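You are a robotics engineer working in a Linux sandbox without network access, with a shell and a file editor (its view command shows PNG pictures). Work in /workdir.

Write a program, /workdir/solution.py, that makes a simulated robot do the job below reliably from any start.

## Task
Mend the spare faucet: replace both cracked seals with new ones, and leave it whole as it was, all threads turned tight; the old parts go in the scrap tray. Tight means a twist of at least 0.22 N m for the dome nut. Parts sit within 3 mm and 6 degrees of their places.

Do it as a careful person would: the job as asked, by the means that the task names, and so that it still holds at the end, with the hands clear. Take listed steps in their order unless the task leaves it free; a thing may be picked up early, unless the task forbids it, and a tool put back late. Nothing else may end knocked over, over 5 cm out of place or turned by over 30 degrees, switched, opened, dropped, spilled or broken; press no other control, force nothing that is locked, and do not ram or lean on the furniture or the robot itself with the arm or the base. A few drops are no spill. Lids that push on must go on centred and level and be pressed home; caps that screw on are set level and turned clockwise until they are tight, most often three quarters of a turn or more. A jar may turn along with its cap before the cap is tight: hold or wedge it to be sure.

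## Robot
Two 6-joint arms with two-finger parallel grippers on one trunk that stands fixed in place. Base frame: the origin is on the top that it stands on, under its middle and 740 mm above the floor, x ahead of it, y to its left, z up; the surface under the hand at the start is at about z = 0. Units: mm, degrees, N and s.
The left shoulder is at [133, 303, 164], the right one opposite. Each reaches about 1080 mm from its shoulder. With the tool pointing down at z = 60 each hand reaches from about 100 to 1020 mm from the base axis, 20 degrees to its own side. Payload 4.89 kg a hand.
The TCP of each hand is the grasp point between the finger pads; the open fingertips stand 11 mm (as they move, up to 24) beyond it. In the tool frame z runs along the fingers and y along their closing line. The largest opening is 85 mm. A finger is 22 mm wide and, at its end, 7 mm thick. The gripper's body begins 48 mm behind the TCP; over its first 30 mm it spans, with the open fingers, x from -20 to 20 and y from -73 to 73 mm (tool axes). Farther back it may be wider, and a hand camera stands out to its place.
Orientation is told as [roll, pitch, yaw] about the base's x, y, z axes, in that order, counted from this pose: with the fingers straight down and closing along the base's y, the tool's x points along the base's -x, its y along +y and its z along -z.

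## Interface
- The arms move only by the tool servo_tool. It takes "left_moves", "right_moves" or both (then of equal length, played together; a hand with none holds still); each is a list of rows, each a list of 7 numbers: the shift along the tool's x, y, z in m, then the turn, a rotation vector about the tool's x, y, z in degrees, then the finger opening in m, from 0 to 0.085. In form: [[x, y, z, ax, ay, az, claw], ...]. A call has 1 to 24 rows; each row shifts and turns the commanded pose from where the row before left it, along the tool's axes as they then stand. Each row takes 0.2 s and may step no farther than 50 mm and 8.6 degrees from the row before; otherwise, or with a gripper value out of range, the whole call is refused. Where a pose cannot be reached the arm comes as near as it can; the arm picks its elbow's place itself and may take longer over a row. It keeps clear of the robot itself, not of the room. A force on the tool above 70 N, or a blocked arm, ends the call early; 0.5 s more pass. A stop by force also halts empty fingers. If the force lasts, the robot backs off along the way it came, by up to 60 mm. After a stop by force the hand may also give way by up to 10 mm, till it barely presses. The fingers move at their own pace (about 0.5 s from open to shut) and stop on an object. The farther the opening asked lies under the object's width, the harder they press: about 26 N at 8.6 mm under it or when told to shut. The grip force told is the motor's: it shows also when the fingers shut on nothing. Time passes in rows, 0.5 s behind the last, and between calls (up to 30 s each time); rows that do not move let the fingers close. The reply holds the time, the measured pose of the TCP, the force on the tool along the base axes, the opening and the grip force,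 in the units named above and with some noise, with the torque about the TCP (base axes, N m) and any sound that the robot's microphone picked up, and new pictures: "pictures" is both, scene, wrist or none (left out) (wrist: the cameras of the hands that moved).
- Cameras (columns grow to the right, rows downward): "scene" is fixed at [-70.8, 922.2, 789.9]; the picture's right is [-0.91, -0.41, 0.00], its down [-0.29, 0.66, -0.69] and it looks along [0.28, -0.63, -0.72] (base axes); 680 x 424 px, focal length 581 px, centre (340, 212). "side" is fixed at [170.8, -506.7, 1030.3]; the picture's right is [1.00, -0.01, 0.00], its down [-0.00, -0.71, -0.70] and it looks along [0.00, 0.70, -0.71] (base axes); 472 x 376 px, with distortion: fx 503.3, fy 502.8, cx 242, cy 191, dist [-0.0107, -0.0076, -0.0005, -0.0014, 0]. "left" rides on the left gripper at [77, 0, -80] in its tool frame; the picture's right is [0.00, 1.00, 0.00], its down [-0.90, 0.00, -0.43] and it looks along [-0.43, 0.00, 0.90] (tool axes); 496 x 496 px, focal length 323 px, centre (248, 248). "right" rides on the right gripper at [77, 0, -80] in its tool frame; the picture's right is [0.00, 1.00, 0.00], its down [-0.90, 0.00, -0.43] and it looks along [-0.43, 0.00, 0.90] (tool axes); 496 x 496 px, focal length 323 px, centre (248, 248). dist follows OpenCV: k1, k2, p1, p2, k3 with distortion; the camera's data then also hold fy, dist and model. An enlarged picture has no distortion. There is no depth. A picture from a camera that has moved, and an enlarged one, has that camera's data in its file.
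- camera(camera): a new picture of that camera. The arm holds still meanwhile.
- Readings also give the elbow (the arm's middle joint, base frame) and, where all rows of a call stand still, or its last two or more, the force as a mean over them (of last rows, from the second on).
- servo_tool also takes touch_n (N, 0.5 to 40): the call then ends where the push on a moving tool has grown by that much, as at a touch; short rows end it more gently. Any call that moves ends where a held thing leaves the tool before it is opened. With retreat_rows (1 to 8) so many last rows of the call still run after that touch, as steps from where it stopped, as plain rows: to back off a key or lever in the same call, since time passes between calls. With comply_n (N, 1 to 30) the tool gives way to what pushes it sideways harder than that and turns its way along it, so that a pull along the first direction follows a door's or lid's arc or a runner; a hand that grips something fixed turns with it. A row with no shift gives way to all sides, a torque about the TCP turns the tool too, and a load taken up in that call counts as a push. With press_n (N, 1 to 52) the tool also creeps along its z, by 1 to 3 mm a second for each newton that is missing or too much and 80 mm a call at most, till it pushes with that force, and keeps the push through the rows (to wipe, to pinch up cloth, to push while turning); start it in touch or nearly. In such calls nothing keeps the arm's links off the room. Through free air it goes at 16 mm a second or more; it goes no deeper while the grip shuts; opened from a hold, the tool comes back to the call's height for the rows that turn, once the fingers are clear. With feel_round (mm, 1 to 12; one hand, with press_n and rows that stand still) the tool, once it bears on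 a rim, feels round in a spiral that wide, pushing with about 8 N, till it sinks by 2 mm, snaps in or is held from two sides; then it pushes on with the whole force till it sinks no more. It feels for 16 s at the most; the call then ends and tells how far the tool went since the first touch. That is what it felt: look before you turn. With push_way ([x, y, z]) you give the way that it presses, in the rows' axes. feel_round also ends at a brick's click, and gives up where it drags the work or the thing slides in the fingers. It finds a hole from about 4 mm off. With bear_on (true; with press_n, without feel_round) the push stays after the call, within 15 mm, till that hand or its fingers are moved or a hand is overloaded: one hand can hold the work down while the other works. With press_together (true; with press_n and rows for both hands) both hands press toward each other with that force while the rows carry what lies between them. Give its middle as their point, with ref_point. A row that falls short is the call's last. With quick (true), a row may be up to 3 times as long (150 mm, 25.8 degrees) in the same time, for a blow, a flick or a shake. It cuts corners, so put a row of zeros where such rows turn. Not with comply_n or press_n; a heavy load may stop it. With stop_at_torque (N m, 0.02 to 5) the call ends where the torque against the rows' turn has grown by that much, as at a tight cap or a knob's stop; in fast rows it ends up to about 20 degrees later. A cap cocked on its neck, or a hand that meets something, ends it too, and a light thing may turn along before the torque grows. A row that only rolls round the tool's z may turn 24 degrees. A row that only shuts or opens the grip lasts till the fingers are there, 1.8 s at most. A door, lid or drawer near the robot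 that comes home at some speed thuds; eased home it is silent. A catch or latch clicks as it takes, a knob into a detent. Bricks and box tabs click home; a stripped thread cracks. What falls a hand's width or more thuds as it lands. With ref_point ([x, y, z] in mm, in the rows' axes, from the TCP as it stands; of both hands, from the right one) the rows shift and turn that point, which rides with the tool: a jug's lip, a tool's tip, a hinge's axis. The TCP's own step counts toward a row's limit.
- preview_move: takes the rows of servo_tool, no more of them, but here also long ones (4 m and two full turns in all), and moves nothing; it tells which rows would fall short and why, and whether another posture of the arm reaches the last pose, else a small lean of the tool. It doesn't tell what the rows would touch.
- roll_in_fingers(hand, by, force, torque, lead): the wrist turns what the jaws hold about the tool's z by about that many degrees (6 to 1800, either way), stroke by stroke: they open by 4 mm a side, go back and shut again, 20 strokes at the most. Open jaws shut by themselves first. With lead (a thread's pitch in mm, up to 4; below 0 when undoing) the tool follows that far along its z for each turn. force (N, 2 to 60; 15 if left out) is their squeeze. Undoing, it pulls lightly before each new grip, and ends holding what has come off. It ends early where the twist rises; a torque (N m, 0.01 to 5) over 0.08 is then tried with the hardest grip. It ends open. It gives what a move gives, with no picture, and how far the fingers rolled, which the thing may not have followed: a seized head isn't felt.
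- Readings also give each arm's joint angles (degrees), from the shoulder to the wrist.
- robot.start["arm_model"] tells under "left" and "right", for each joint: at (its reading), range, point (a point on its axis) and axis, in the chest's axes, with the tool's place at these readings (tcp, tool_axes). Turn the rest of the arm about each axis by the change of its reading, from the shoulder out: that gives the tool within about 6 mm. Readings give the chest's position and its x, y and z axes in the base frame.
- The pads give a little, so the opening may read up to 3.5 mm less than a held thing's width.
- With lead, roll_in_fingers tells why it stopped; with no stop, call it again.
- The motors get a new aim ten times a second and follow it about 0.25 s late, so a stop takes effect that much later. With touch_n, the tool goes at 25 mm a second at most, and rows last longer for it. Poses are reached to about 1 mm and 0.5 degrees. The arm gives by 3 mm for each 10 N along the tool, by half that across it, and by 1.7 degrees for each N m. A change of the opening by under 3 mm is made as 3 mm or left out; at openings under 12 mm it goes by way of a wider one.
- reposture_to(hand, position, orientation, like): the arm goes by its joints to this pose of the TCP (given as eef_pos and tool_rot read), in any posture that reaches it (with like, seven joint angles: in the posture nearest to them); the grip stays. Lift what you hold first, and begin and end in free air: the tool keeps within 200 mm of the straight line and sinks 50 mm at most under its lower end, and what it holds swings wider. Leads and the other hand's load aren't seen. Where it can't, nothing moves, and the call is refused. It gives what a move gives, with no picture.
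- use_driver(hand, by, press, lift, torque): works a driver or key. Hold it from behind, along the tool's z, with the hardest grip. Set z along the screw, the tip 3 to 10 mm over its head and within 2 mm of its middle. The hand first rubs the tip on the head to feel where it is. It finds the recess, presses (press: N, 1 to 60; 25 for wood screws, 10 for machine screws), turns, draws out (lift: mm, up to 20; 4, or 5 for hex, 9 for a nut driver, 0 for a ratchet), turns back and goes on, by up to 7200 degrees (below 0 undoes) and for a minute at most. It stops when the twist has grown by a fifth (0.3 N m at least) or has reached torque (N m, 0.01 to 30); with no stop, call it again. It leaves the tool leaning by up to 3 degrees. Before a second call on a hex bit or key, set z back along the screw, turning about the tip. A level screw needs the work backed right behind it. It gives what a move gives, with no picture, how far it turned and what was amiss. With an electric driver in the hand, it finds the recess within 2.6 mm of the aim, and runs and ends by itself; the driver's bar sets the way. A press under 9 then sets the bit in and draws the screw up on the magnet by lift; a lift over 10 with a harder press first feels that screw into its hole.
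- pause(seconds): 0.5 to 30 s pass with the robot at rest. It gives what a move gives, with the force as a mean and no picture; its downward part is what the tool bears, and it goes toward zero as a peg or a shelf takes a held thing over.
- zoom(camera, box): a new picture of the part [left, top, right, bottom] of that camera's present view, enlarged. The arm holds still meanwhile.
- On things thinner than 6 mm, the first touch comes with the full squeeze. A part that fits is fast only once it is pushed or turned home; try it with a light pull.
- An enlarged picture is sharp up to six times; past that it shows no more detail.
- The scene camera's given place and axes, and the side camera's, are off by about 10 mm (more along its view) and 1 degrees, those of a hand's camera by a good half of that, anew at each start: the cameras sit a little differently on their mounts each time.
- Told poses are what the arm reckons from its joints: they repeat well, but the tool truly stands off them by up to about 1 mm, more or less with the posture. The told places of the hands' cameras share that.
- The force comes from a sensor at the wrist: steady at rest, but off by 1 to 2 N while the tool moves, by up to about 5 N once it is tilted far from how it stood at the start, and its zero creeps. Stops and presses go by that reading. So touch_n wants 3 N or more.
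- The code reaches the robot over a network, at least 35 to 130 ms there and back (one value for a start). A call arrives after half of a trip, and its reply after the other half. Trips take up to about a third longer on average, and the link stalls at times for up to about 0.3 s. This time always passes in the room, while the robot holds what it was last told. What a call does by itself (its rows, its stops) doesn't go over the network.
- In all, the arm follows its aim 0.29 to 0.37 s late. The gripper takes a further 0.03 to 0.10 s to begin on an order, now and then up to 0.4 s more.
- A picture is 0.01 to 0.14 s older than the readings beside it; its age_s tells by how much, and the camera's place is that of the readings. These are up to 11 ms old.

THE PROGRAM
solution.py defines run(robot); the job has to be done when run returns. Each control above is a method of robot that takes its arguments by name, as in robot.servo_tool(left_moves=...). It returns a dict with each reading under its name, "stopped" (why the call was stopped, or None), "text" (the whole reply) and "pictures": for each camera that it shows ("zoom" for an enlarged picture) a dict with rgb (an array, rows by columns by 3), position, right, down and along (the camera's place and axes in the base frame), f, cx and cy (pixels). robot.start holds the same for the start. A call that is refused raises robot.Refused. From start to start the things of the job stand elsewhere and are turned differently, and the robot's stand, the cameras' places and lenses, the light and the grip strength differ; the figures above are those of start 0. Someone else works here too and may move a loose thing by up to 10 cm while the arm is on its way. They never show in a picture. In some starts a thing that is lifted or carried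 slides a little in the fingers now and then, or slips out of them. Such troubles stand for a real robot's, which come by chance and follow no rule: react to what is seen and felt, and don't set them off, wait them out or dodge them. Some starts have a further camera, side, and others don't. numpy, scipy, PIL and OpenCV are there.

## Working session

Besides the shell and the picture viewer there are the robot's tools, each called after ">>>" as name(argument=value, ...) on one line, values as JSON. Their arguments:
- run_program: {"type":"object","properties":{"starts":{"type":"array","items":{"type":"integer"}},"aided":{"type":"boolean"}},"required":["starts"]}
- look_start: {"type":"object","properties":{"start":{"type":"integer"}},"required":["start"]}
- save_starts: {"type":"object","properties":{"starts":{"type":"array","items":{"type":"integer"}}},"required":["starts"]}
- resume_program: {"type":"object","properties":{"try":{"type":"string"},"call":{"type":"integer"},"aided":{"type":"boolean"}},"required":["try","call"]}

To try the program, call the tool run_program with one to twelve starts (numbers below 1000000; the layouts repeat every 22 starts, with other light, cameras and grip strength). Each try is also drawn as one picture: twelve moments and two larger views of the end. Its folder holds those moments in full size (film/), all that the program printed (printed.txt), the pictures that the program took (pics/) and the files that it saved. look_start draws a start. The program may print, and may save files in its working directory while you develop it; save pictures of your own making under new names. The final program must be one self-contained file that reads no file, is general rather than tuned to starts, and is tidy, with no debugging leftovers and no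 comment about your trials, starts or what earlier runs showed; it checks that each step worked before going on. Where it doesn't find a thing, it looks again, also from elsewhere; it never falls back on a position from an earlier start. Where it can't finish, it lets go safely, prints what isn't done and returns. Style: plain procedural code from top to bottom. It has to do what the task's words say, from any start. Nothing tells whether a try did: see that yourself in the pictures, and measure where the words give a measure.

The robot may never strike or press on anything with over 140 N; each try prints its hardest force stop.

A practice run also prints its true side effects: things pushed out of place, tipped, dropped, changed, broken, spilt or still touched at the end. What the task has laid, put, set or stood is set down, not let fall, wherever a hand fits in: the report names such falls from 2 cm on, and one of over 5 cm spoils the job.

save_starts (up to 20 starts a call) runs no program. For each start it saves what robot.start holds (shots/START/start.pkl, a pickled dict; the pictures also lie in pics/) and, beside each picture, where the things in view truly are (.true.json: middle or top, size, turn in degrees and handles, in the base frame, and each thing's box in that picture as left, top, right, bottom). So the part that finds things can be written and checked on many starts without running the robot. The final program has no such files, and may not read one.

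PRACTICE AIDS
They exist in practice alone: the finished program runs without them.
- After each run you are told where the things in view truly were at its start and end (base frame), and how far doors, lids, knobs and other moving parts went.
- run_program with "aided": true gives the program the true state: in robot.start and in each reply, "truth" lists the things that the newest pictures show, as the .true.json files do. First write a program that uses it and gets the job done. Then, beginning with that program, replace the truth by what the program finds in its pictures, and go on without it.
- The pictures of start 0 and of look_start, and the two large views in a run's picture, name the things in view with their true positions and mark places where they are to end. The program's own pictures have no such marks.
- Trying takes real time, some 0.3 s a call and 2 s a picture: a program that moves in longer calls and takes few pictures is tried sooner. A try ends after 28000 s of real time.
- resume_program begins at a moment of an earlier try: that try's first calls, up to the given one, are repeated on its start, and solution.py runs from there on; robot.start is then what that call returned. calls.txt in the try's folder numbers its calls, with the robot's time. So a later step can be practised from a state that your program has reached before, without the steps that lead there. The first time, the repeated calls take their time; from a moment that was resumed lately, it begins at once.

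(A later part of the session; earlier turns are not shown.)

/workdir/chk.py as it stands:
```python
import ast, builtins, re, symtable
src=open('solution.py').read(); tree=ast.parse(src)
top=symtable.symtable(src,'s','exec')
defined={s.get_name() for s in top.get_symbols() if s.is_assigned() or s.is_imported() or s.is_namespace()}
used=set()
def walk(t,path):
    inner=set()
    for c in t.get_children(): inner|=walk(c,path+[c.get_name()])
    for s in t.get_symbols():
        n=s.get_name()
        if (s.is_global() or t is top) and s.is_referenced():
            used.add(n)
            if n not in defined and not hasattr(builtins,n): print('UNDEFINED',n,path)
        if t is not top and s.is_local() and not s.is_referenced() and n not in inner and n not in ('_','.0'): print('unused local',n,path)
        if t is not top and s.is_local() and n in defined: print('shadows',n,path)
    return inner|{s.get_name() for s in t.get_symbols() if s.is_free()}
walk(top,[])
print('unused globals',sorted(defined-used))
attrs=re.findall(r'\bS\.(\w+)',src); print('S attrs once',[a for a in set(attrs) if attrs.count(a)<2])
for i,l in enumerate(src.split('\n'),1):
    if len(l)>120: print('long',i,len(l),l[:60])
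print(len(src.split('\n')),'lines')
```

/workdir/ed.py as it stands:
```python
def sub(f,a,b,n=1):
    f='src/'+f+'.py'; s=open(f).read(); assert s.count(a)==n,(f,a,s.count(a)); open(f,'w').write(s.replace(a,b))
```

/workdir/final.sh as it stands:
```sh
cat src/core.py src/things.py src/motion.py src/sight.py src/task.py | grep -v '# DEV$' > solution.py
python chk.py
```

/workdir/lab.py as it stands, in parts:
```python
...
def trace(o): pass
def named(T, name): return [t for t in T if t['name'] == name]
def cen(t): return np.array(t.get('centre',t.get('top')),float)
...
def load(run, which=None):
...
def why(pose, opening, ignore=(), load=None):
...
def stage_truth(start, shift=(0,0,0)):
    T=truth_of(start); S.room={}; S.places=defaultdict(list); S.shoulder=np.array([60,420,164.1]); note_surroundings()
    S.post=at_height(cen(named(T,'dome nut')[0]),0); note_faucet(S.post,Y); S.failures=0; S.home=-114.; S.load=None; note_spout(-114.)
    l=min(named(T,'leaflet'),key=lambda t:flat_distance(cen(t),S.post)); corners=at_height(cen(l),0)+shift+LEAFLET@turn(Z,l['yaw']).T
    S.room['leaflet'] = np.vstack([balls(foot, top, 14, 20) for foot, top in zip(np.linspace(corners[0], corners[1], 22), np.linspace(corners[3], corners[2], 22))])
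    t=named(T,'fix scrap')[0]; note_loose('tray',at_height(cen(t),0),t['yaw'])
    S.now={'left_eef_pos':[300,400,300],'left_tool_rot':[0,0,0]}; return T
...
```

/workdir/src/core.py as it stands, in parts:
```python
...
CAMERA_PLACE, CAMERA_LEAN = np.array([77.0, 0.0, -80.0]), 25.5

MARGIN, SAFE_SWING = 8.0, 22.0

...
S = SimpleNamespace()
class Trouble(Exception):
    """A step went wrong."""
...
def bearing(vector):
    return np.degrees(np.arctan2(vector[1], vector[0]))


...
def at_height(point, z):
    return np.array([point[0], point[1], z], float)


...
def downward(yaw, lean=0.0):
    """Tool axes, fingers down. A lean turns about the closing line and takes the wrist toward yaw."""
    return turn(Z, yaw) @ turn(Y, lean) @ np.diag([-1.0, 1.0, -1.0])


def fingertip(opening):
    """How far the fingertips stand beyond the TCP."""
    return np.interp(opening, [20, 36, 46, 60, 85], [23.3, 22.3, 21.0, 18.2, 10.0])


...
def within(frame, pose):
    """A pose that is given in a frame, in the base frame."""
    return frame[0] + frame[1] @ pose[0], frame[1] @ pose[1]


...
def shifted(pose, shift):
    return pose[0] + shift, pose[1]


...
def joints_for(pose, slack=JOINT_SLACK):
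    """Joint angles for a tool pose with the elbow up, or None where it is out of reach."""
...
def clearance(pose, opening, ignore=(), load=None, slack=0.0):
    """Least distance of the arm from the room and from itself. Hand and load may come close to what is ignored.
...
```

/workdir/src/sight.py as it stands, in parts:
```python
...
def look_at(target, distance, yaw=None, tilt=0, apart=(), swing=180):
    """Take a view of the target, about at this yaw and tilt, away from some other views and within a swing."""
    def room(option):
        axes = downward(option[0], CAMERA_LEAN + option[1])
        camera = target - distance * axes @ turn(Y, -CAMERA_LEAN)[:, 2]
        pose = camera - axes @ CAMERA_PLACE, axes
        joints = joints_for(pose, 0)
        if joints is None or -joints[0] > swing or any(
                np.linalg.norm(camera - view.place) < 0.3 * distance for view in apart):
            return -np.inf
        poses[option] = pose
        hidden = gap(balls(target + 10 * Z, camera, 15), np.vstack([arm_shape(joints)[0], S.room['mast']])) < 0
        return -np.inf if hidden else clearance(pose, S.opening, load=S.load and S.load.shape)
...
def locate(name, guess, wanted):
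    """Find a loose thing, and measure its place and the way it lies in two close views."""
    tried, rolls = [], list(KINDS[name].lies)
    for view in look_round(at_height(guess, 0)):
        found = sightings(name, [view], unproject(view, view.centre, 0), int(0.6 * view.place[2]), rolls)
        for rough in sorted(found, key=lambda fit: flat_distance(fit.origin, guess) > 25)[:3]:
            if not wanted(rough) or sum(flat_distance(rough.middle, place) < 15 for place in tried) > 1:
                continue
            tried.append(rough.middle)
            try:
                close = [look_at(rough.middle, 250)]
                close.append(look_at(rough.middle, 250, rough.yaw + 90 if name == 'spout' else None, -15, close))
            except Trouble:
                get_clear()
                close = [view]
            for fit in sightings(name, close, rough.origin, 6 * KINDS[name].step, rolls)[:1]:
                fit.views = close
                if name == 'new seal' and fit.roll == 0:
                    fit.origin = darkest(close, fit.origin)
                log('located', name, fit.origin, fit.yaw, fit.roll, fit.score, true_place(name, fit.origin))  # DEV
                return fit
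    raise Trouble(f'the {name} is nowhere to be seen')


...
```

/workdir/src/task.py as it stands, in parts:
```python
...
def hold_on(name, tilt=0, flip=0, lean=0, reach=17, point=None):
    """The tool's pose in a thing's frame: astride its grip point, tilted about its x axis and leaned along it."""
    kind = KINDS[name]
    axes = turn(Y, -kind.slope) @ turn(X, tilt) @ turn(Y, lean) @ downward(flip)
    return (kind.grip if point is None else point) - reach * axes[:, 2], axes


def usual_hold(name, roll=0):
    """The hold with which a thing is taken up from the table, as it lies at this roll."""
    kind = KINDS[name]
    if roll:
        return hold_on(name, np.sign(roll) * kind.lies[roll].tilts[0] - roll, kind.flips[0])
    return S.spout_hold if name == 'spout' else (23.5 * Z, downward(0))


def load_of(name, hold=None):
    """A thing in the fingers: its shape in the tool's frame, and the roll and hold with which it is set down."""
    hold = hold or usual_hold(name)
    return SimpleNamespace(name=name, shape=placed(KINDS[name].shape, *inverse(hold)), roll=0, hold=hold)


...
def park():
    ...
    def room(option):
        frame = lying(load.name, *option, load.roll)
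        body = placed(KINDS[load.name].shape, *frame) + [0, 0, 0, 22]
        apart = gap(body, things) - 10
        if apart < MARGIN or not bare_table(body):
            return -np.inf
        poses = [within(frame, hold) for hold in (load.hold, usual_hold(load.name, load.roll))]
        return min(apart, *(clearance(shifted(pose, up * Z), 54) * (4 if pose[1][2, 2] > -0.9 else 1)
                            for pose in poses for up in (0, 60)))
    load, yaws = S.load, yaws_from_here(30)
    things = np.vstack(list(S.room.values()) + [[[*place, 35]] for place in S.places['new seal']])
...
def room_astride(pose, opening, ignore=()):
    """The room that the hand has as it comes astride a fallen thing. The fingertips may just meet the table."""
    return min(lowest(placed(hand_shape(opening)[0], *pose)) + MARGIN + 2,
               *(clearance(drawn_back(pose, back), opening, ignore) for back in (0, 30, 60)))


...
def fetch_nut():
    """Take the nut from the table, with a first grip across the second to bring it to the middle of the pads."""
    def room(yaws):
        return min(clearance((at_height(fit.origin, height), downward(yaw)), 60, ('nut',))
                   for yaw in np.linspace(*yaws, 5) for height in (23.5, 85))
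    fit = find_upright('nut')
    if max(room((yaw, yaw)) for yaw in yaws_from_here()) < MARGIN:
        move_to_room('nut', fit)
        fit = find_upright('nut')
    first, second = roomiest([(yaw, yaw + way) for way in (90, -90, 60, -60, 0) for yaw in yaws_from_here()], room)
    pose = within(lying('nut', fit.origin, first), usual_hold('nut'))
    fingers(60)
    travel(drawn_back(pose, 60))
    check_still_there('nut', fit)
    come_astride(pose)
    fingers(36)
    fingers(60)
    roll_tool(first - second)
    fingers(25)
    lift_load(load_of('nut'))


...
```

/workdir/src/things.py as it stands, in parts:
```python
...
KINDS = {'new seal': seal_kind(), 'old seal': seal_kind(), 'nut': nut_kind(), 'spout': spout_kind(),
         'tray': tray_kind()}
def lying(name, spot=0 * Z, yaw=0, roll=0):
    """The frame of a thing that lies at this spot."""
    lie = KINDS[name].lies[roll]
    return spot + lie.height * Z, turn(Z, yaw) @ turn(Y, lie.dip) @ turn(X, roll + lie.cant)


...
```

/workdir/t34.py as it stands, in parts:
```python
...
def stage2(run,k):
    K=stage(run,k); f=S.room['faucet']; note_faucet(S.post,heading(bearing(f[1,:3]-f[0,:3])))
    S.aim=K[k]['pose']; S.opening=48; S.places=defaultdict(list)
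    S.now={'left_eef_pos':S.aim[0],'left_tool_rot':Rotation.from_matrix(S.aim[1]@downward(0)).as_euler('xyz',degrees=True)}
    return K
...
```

```bash
cd /workdir && for s in 175 180 182 200 201 204 206; do echo "--- $s"; grep "TROUBLE\|GREMLIN\|located [no]\|roll over" runs/089_start$s/trace.txt | sed 's/\.00//g; s/, /,/g; s/^# //; s/\.[0-9],/,/g; s/\.[0-9]\]/]/g' | cut -c1-100 | tail -14; done
```

```text
--- 175
located new seal [96,89,0] 0 0 0.61 [TRUE,[97,91,5],124,0]
located new seal [212,-73,0] 0 0 0.75 [TRUE,[214,-73,5],0,0]
GREMLIN new seal [-3,23,180]
TROUBLE the new seal is not in the fingers [252,543,180]
located new seal [171,448,0] 0 0 0.55 [TRUE,[171,449,5],-74,0]
TROUBLE there is no room for the hand [225,395,133]
located new seal [171,448,0] 0 0 0.54 [TRUE,[171,449,5],-74,0]
TROUBLE there is no room for the hand [225,393,132]
located new seal [171,447,0] 0 0 0.54 [TRUE,[171,449,5],-74,0]
TROUBLE there is no room for the hand [225,393,133]
located new seal [171,448,0] 0 0 0.53 [TRUE,[171,449,5],-74,0]
TROUBLE there is no room for the hand [225,394,132]
located new seal [171,448,0] 0 0 0.55 [TRUE,[171,449,5],-74,0]
TROUBLE there is no room for the hand [226,394,132]
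--- 180
GREMLIN old seal [-6,-29,168]
TROUBLE the old seal is not in the fingers [248,490,168]
TROUBLE the old seal is nowhere to be seen [99,27,264]
TROUBLE the old seal is nowhere to be seen [99,27,264]
TROUBLE the old seal is nowhere to be seen [57,246,323]
--- 182
located old seal [361,485,0] 0 0 0.73 [TRUE,[362,485,5],-8,0]
located new seal [346,165,0] 0 0 0.83 [TRUE,[347,164,5],-50,0]
GREMLIN new seal [15,-8,174]
TROUBLE the new seal is not in the fingers [269,611,174]
located new seal [711,560,0] 0 0 0.72 [TRUE,[713,557,5],-137,180]
TROUBLE there is no room for the hand [646,670,83]
located new seal [711,559,0] 0 0 0.72 [TRUE,[713,557,5],-137,180]
TROUBLE there is no room for the hand [673,491,132]
located new seal [710,560,0] 0 0 0.73 [TRUE,[713,557,5],-137,180]
TROUBLE there is no room for the hand [621,649,82]
located new seal [711,560,0] 0 0 0.74 [TRUE,[713,557,5],-137,180]
TROUBLE there is no room for the hand [621,649,82]
located new seal [711,560,0] 0 0 0.72 [TRUE,[713,557,5],-137,180]
TROUBLE there is no room for the hand [620,649,83]
--- 200
TROUBLE the nut is not in the fingers [341,591,151]
located nut [322,598,0] 0 0 0.59 [TRUE,[322,596,14],153,0]
located new seal [360,386,0] 0 0 0.63 [TRUE,[360,386,5],-31,0]
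GREMLIN new seal [-6,7,178]
TROUBLE the new seal is not in the fingers [248,527,178]
located new seal [166,470,0] 42.87 90 0.53 [TRUE,[169,466,17],42,90]
TROUBLE there is no room for the hand [220,416,155]
located new seal [165,470,0] 42.38 90 0.68 [TRUE,[169,466,17],42,90]
TROUBLE there is no room for the hand [224,412,153]
TROUBLE the new seal missed the post [254,519,170]
located new seal [172,463,0] 222.52 90 0.58 [TRUE,[169,466,17],42,90]
TROUBLE there is no room for the hand [275,446,132]
located new seal [173,463,0] 221.57 90 0.61 [TRUE,[169,466,17],42,90]
TROUBLE there is no room for the hand [241,394,132]
--- 201
located new seal [315,445,0] 0 0 0.41 [TRUE,[314,443,16],-118,135]
TROUBLE there is no room for the hand [306,405,148]
located new seal [312,444,0] 0 0 0.43 [TRUE,[314,443,16],-118,135]
TROUBLE there is no room for the hand [323,402,148]
located new seal [342,36,0] 0 0 0.84 [TRUE,[342,36,5],-170,0]
TROUBLE the new seal is nowhere to be seen [100,26,264]
located new seal [316,443,0] 0 0 0.36 [TRUE,[314,443,16],-118,135]
TROUBLE there is no room for the hand [303,484,168]
located new seal [315,444,0] 0 0 0.33 [TRUE,[314,443,16],-118,135]
TROUBLE there is no room for the hand [334,483,147]
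located new seal [316,445,0] 0 0 0.32 [TRUE,[314,443,16],-118,135]
TROUBLE there is no room for the hand [295,483,149]
located new seal [316,444,0] 0 0 0.36 [TRUE,[314,443,16],-118,135]
TROUBLE there is no room for the hand [296,484,148]
--- 204
GREMLIN nut [15,23,181]
TROUBLE the nut is not in the fingers [270,643,181]
located nut [115,363,0] 0 0 0.29 [TRUE,[724,549,20],-71,87]
GREMLIN old seal [48,-49,152]
TROUBLE the old seal is not in the fingers [303,570,152]
located old seal [320,572,0] 0 0 0.71 [TRUE,[320,573,5],-91,0]
located new seal [347,164,0] 0 0 0.81 [TRUE,[347,164,5],-50,0]
GREMLIN new seal [-6,11,178]
TROUBLE the new seal is not in the fingers [248,631,178]
located new seal [333,38,0] 0 0 0.81 [TRUE,[333,39,5],118,0]
--- 206
TROUBLE there is no room for the hand [390,401,149]
located old seal [419,430,0] 0 0 0.64 [TRUE,[420,431,5],-38,0]
located old seal [390,554,0] 0 0 0.65 [TRUE,[391,555,5],-140,0]
located new seal [333,74,0] 0 0 0.78 [TRUE,[334,74,5],-114,0]
located new seal [247,335,0] 0 0 0.70 [TRUE,[247,336,5],76,0]
GREMLIN new seal [267,23,217]
TROUBLE the new seal is not in the fingers [522,543,217]
located new seal [515,606,0] 0 0 0.61 [TRUE,[516,606,5],46,0]
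located new seal [390,555,0] 0 0 0.63 [TRUE,[390,556,5],92,0]
located nut [421,683,0] 0 0 0.46 [TRUE,[418,683,14],-49,0]
GREMLIN nut [-9,24,165]
TROUBLE the nut is not in the fingers [245,544,164]
located nut [-21,905,0] 0 0 0.29 [TRUE,[-5,755,20],87,107]
TROUBLE the nut is not in the fingers [-13,913,27]
```

```bash
cd /workdir && cat > t39.py <<'EOF'
exec(open('t34.py').read().split("if __name__")[0])
def last_view(run,pat):
    k=0
    for l in open(run+'/trace.txt'):
        if l.startswith('# view'): k=int(l.split()[2])
        if pat in l: return k
CASES=[('089_start175','located new seal [171','new seal',[171,448],0,0),('089_start182','located new seal [711','new seal',[712,558],0,0),
('089_start200','located new seal [16','new seal',[169,466],42,90),('089_start201','located new seal [315','new seal',[315,445],0,0),
('089_start180','nowhere','old seal',[312,430],69,90),('089_start206','located old seal [4','old seal',[420,431],0,0),('089_start198','GREMLIN new','new seal',[204,466],-75,90),
('089_start204','located nut [115','nut',[724,549],-71,90),('089_start206','located nut [-21','nut',[-5,755],87,90)]
if __name__=='__main__':
  for run,pat,name,p,yaw,roll in CASES:
    run='runs/'+run; k=last_view(run,pat); stage2(run,k); S.room.pop(name,None)
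    kind=KINDS[name]; frame=lying(name,np.array([*p,0.]),yaw,roll); middle=frame[0]+frame[1]@kind.grip
    res=[]
    for y in range(-180,180,10):
        for lean in range(-60,61,10):
            axes=downward(y,lean)
            if abs(axes[:,1]@frame[1][:,2])>0.3: continue
            h=max(6+10*np.hypot(*axes[:2,2]),middle[2]-3)
            pose=at_height(middle,h)-(fingertip(36)-5)*axes[:,2],axes
            res.append((round(room_astride(pose,kind.opening,(name,))),y,lean,why(pose,kind.opening)))
    res.sort(key=lambda r:-r[0]); print(run[-3:],name,p,roll, 'leaflet', S.room['leaflet'][0,:2], S.room['leaflet'][-1,:2])
    for r in res[:2]: print('   ',r)
EOF
python t39.py
```

```text
175 new seal [171, 448] 0 leaflet [371.2 521.3] [490.5  93.6]
    (-16, 0, 40, ([('faucet/hand', -16), ('spout/hand', 0), ('post/hand', 0)], -34))
    (-20, -30, 40, ([('faucet/hand', -20), ('self', -1), ('post/hand', 22)], -19))
182 new seal [712, 558] 0 leaflet [424.  612.5] [559.3 189.6]
    (-17, 120, 60, ([('walls/hand', -17), ('leaflet/far', -3), ('table', 16)], -44))
    (-24, -60, -50, ([('leaflet/far', -24), ('walls/hand', -18), ('table', -4)], -41))
200 new seal [169, 466] 90 leaflet [450.8 464. ] [645.4  64.9]
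    (-29, -40, 50, ([('faucet/hand', -29), ('self', 0), ('post/hand', 20)], -11))
    (-29, 140, -50, ([('faucet/hand', -29), ('table', -3), ('self', 0)], -11))
201 new seal [315, 445] 0 leaflet [343.  543.2] [456.3 113.9]
    (-13, 20, 10, ([('leaflet/hand', -13), ('faucet/hand', -8), ('post/hand', 23)], -34))
    (-14, -30, 10, ([('leaflet/hand', -14), ('faucet/hand', -12), ('post/hand', 2)], -28))
180 old seal [312, 430] 90 leaflet [307.  496.7] [574.9 142.6]
    (-14, -10, 10, ([('leaflet/hand', -14), ('faucet/hand', -1), ('leaflet/far', 23)], -27))
    (-16, -20, 10, ([('leaflet/hand', -16), ('faucet/hand', -5), ('leaflet/far', 26)], -25))
206 old seal [420, 431] 0 leaflet [497.9 574.1] [482.1 130.3]
    (0, -20, -10, ([('leaflet/hand', 0), ('post/hand', 43), ('faucet/hand', 45)], -30))
    (-1, -20, 0, ([('leaflet/hand', -1), ('table', 48), ('leaflet/far', 56)], -24))
198 new seal [204, 466] 90 leaflet [513.3 488.9] [590.5  51.6]
    (-25, -160, -30, ([('post/hand', -22), ('faucet/hand', -21), ('post/far', 28)], -48))
    (-25, 20, 30, ([('post/hand', -22), ('faucet/hand', -21), ('self', 0)], -48))
204 nut [724, 549] 90 leaflet [426.2 610.4] [560.9 187.3]
    (-49, 30, 0, ([('leaflet/far', -49), ('walls/hand', -49), ('walls/far', -42)], -22))
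    (-52, 20, 0, ([('walls/hand', -52), ('leaflet/far', -49), ('walls/far', -42)], -22))
206 nut [-5, 755] 90 leaflet [497.9 574.1] [482.1 130.3]
    (15, 0, 60, ([('faucet/shoulder', 15), ('table', 18), ('post/shoulder', 35)], -84))
    (15, 10, 60, ([('faucet/shoulder', 15), ('table', 18), ('post/shoulder', 32)], -85))
```

```bash
cd /workdir && cat ed.py && cat > e2.py <<'EOF'
from ed import sub
sub('src/task.py', '''def usual_hold(name, roll=0):
    """The hold with which a thing is taken up from the table, as it lies at this roll."""
    kind = KINDS[name]
    if roll:
        return hold_on(name, np.sign(roll) * kind.lies[roll].tilts[0] - roll, kind.flips[0])
    return S.spout_hold if name == 'spout' else (23.5 * Z, downward(0))
''', '''def usual_holds(name, roll=0):
    """The holds with which a thing can be taken up from the table, as it lies at this roll."""
    kind = KINDS[name]
    if roll:
        return [hold_on(name, np.sign(roll) * kind.lies[roll].tilts[0] - roll, flip) for flip in kind.flips]
    return [S.spout_hold if name == 'spout' else (23.5 * Z, downward(0))]
''')
sub('src/task.py', "hold = hold or usual_hold(name)", "hold = hold or usual_holds(name)[0]")
sub('src/task.py', "usual_hold('nut'))", "usual_holds('nut')[0])")
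sub('src/task.py', '''    def room(option):
        frame = lying(load.name, *option, load.roll)
''', '''    def hand_room(pose):
        return min(clearance(shifted(pose, up * Z), 54) for up in (0, 60)) * (4 if pose[1][2, 2] > -0.9 else 1)

    def room(option):
        frame = lying(load.name, *option, load.roll)
''')
sub('src/task.py', '''        poses = [within(frame, hold) for hold in (load.hold, usual_hold(load.name, load.roll))]
        return min(apart, *(clearance(shifted(pose, up * Z), 54) * (4 if pose[1][2, 2] > -0.9 else 1)
                            for pose in poses for up in (0, 60)))
''', '''        again = max(hand_room(within(frame, hold)) for hold in usual_holds(load.name, load.roll))
        return min(apart, again, hand_room(within(frame, load.hold)))
''')
sub('src/sight.py', "if joints is None or -joints[0] > swing or any(", "if joints is None or not MAST_SWING < -joints[0] < swing or any(")
sub('src/core.py', "MARGIN, SAFE_SWING = 8.0, 22.0", "# The room that the arm keeps, and how far it may swing before its shoulder is over the work or it is behind the mast.\nMARGIN, SAFE_SWING, MAST_SWING = 8.0, 22.0, -100.0")
sub('src/sight.py', '''    """Find a loose thing, and measure its place and the way it lies in two close views."""
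    tried, rolls = [], list(KINDS[name].lies)
''', '''    """Find a loose thing, and measure its place and the way it lies in two close views.
    A faint likeness of a lost nut is believed only when nothing better shows."""
    tried, faint, rolls = [], [], list(KINDS[name].lies)
''')
sub('src/sight.py', '''                return fit
    raise Trouble(f'the {name} is nowhere to be seen')
''', '''                if name != 'nut' or name in S.room or fit.worth > 1.2:
                    return fit
                faint.append(fit)
    if not faint:
        raise Trouble(f'the {name} is nowhere to be seen')
    return max(faint, key=lambda fit: fit.worth)
''')
EOF
python e2.py; grep -n "usual_hold" src/*.py; grep -h "located nut" runs/08*/trace.txt runs/07*/trace.txt | awk '{print $8, $9}' | sort | uniq -c | sort -k2,2n -k3,3n | awk '{printf "%s:%s x%s  ", $2,$3,$1}'; echo; grep -h " q[0-9]" runs/08[1-4]*/trace.txt runs/07*/trace.txt | grep -o " q[0-9.]*" | tr -d ' q' | sort -n | tail -3
```

```text
def sub(f,a,b,n=1):
    f='src/'+f+'.py'; s=open(f).read(); assert s.count(a)==n,(f,a,s.count(a)); open(f,'w').write(s.replace(a,b))
src/task.py:12:def usual_hold(name, roll=0):
src/task.py:22:    hold = hold or usual_hold(name)
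src/task.py:69:        poses = [within(frame, hold) for hold in (load.hold, usual_hold(load.name, load.roll))]
src/task.py:410:    pose = within(lying('nut', fit.origin, first), usual_hold('nut'))
0:0.27 x1  0:0.28 x2  0:0.29 x2  0:0.30 x1  0:0.31 x1  0:0.34 x2  0:0.36 x3  0:0.37 x1  0:0.38 x4  0:0.39 x1  0:0.40 x2  0:0.41 x2  0:0.42 x4  0:0.43 x6  0:0.45 x3  0:0.46 x5  0:0.47 x4  0:0.48 x6  0:0.49 x4  0:0.50 x5  0:0.51 x5  0:0.52 x3  0:0.53 x4  0:0.54 x2  0:0.55 x1  0:0.56 x5  0:0.57 x1  0:0.58 x2  0:0.59 x5  0:0.60 x3  0:0.61 x1  0:0.62 x1  0:0.64 x1  0:0.65 x1  0:0.66 x1  0:0.67 x1  0:0.68 x2  0:0.71 x1  0:0.76 x1  0:0.83 x1  0:0.85 x1  90:0.38 x1  90:0.40 x1  90:0.42 x1  90:0.43 x1  90:0.44 x5  90:0.45 x2  90:0.46 x2  90:0.48 x1  90:0.49 x2  90:0.51 x1  90:0.53 x1  90:0.54 x1  180:0.53 x1  180:0.56 x1  180:0.58 x1  180:0.59 x1  180:0.60 x1  180:0.61 x1  180:0.64 x3  180:0.65 x2  180:0.66 x1  180:0.72 x1  
115.2
115.2
140.3Traceback (most recent call last):
  File "/workdir/e2.py", line 2, in <module>
    sub('src/task.py', '''def usual_hold(name, roll=0):
    ~~~^^^^^^^^^^^^^^^^^^^^^^^^^^^^^^^^^^^^^^^^^^^^^^^^
        """The hold with which a thing is taken up from the table, as it lies at this roll."""
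        ^^^^^^^^^^^^^^^^^^^^^^^^^^^^^^^^^^^^^^^^^^^^^^^^^^^^^^^^^^^^^^^^^^^^^^^^^^^^^^^^^^^^^^
    ...<9 lines>...
        return [S.spout_hold if name == 'spout' else (23.5 * Z, downward(0))]
        ^^^^^^^^^^^^^^^^^^^^^^^^^^^^^^^^^^^^^^^^^^^^^^^^^^^^^^^^^^^^^^^^^^^^^
    ''')
    ^^^^
  File "/workdir/ed.py", line 2, in sub
    f='src/'+f+'.py'; s=open(f).read(); assert s.count(a)==n,(f,a,s.count(a)); open(f,'w').write(s.replace(a,b))
                        ~~~~^^^
FileNotFoundError: [Errno 2] No such file or directory: 'src/src/task.py.py'
```

```bash
cd /workdir && sed -i "s#'src/task.py'#'task'#; s#'src/sight.py'#'sight'#; s#'src/core.py'#'core'#" e2.py && python e2.py; grep -n "usual_hold" src/*.py; grep " q1[0-9][0-9]\.\| q9[0-9]\." runs/08[0-5]*/trace.txt runs/07*/trace.txt runs/06*/trace.txt | cut -c1-90 | awk -F: '{c[$1]++; l[$1]=$2} END{for(k in c) print k, c[k], l[k]}' | sort | head -40
```

```text
src/task.py:12:def usual_holds(name, roll=0):
src/task.py:22:    hold = hold or usual_holds(name)[0]
src/task.py:72:        again = max(hand_room(within(frame, hold)) for hold in usual_holds(load.name, load.roll))
src/task.py:412:    pose = within(lying('nut', fit.origin, first), usual_holds('nut')[0])
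runs/068_start121/trace.txt 3 1544.3 p[-173.2, 318.4, 160.2] r[0.2, -4.5, -75.0] F[-0.5, 0.5
runs/072_start137/trace.txt 2 629.0 p[-16.1, 253.8, 132.9] r[-0.1, -19.7, 14.8] F[-0.7, -2.2
runs/077_start147/trace.txt 3 809.2 p[-79.0, 358.3, 324.9] r[-0.2, 25.7, -134.8] F[0.1, 0.7,
runs/081_start148/trace.txt 1 1479.0 p[36.6, 348.7, 305.2] r[-0.1, 40.6, 179.6] F[-0.9, 0.2,
runs/084_start159/trace.txt 2 574.6 p[-17.4, 254.4, 133.6] r[-0.2, -19.3, 15.0] F[-2.6, -0.8
runs/085_start166/trace.txt 1 494.2 p[-3.6, 162.8, 151.0] r[0.0, 25.6, -165.0] F[1.3, -0.2, 
```

```bash
cd /workdir && grep -B6 -A3 " q1[0-9][0-9]\.\| q9[0-9]\." runs/084_start159/trace.txt | cut -c1-150; cat > t40.py <<'EOF'
exec(open('t34.py').read().split("if __name__")[0])
def take_view():
    return SimpleNamespace(place=S.aim[0]+S.aim[1]@CAMERA_PLACE)
def tool_yaw(): return bearing(S.aim[1][:,1])-90
for start in range(22):
    try: T=stage_truth(start)
    except Exception as e: print(start,'no shots',e); continue
    S.opening=50; out=[]
    for t in named(T,'seal')+named(T,'fix scrap'):
        p=at_height(cen(t),0)
        if p[1]<-150: continue
        S.aim=(np.array([330.,300,300]),downward(0))
        try:
            v=[look_at(p,340)]; q=[joints_for(S.aim)[0]]
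            c=[look_at(p,250)]; q.append(joints_for(S.aim)[0])
            look_at(p,250,None,-15,c); q.append(joints_for(S.aim)[0])
            out.append((p[:2].round().astype(int).tolist(),int(max(q))))
        except Trouble as e: out.append((p[:2].round().tolist(),str(e)))
    print(start,out)
EOF
time python t40.py
```

```text
# == fit the upper new seal 0 563.10
566.5 p[83.6, 250.1, 235.5] r[0.0, 25.4, -45.1] F[0.3, -0.9, -0.3] T[0.14, 0.05, -0.04] w44.4/0.1 q37.6 e[-0.0, 0.7, 0.9]  
# view 34 [83.6, 250.1, 235.5]
#   sight new seal [[[58.00, 275.00], 0, 0, 0.73, 1, 1], [[233.00, 101.00], 0, 0, 0.28, 0, 1], [[276.00, 166.00], 142, 90, 0.29, 0, 1]]
568.8 p[75.3, 244.4, 151.1] r[0.1, 25.6, -60.1] F[-0.4, 0.0, -0.1] T[0.01, -0.05, -0.03] w44.4/0.0 q46.7 e[-0.5, 0.2, 1.0]  
# view 35 [75.3, 244.4, 151.1]
573.3 p[-16.9, 255.0, 133.6] r[-0.2, -19.3, 15.1] F[-1.8, -0.8, 0.3] T[0.08, -0.22, -0.01] w44.4/0.1 q96.0 e[-0.3, 0.5, 1.0]  
# view 36 [-16.9, 255.0, 133.6]
#   sight new seal [[[59.00, 274.00], 0, 0, 0.58, 1, 1], [[51.00, 272.00], 282, 90, 0.33, 0, 1], [[41.00, 270.00], 102, 90, 0.33, 0, 1]]
# located new seal [58.6, 274.7, 0.0] 0.00 0 0.58 [TRUE, [58.00, 274.00, 5.00], -44.00, 0]
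574.6 p[-17.4, 254.4, 133.6] r[-0.2, -19.3, 15.0] F[-2.6, -0.8, 0.1] T[0.08, -0.33, -0.02] w48.4/0.0 q96.1 e[-0.8, -0.1, 1.0]  
577.8 p[58.1, 267.6, 101.5] r[0.3, -24.9, 89.9] F[-1.2, -0.9, 0.1] T[0.08, -0.16, -0.09] w48.4/0.1 q58.4 e[-0.5, 0.4, 0.8]  
# view 37 [58.1, 267.6, 101.5]
# again new seal [0.3, -1.2, 0.0] 0.36 1.00
0 [([78, 102], 73), ([356, 307], -2), ([138, 256], 40)]
1 [([445, 573], -41), ([226, 7], 57), ([205, 379], 21)]
2 [([391, 203], 16), ([360, 386], -13), ([147, 213], 46)]
3 [([342, 36], 38), ([146, 144], 55), ([162, 296], 19)]
4 [([106, 59], 69), ([147, 155], 54), ([219, 295], 16)]
5 [([99, 157], 64), ([58, 274], 96), ([301, 252], 10)]
6 [([333, 39], 43), ([347, 164], 25), ([315, 302], 0)]
7 [([336, 232], 13), ([325, 151], 31), ([255, 396], -15)]
8 [([247, 336], 1), ([334, 74], 37), ([153, 208], 45)]
9 [([307, 328], -3), ([238, 283], 16), ([145, 167], 52)]
10 [([86, 200], 62), ([183, -100], 68), ([212, 274], 22)]
11 [([345, 178], 23), ([392, 404], -14), ([184, 312], 9)]
12 [([175, 320], -1), ([31, 171], 79), ([312, 261], 7)]
13 [([170, 367], 42), ([235, 278], 18), ([302, 415], -18)]
14 [([212, 191], 35), ([346, 91], 35), ([347, 335], -6)]
15 [([347, 113], 33), ([103, 179], 60), ([164, 304], 9)]
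16 [([323, 191], 22), ([162, 50], 61), ([181, 221], 37)]
17 [([140, 133], 58), ([390, 116], 26), ([229, 354], -2)]
18 [([339, 251], 8), ([104, 144], 64), ([199, 324], 7)]
19 [([207, 427], 3), ([259, 300], 9), ([141, 181], 51)]
20 [([365, 87], 34), ([167, 227], 38), ([288, 204], 22)]
21 [([97, 91], 70), ([214, -73], 63), ([226, 246], 26)]
real	0m2.703s
user	0m2.738s
sys	0m0.072s
```

```bash
cd /workdir && sh final.sh | grep -v "unused local"; cp solution.py final_b.py
```

```text
unused globals ['run']
S attrs once []
1866 lines
```

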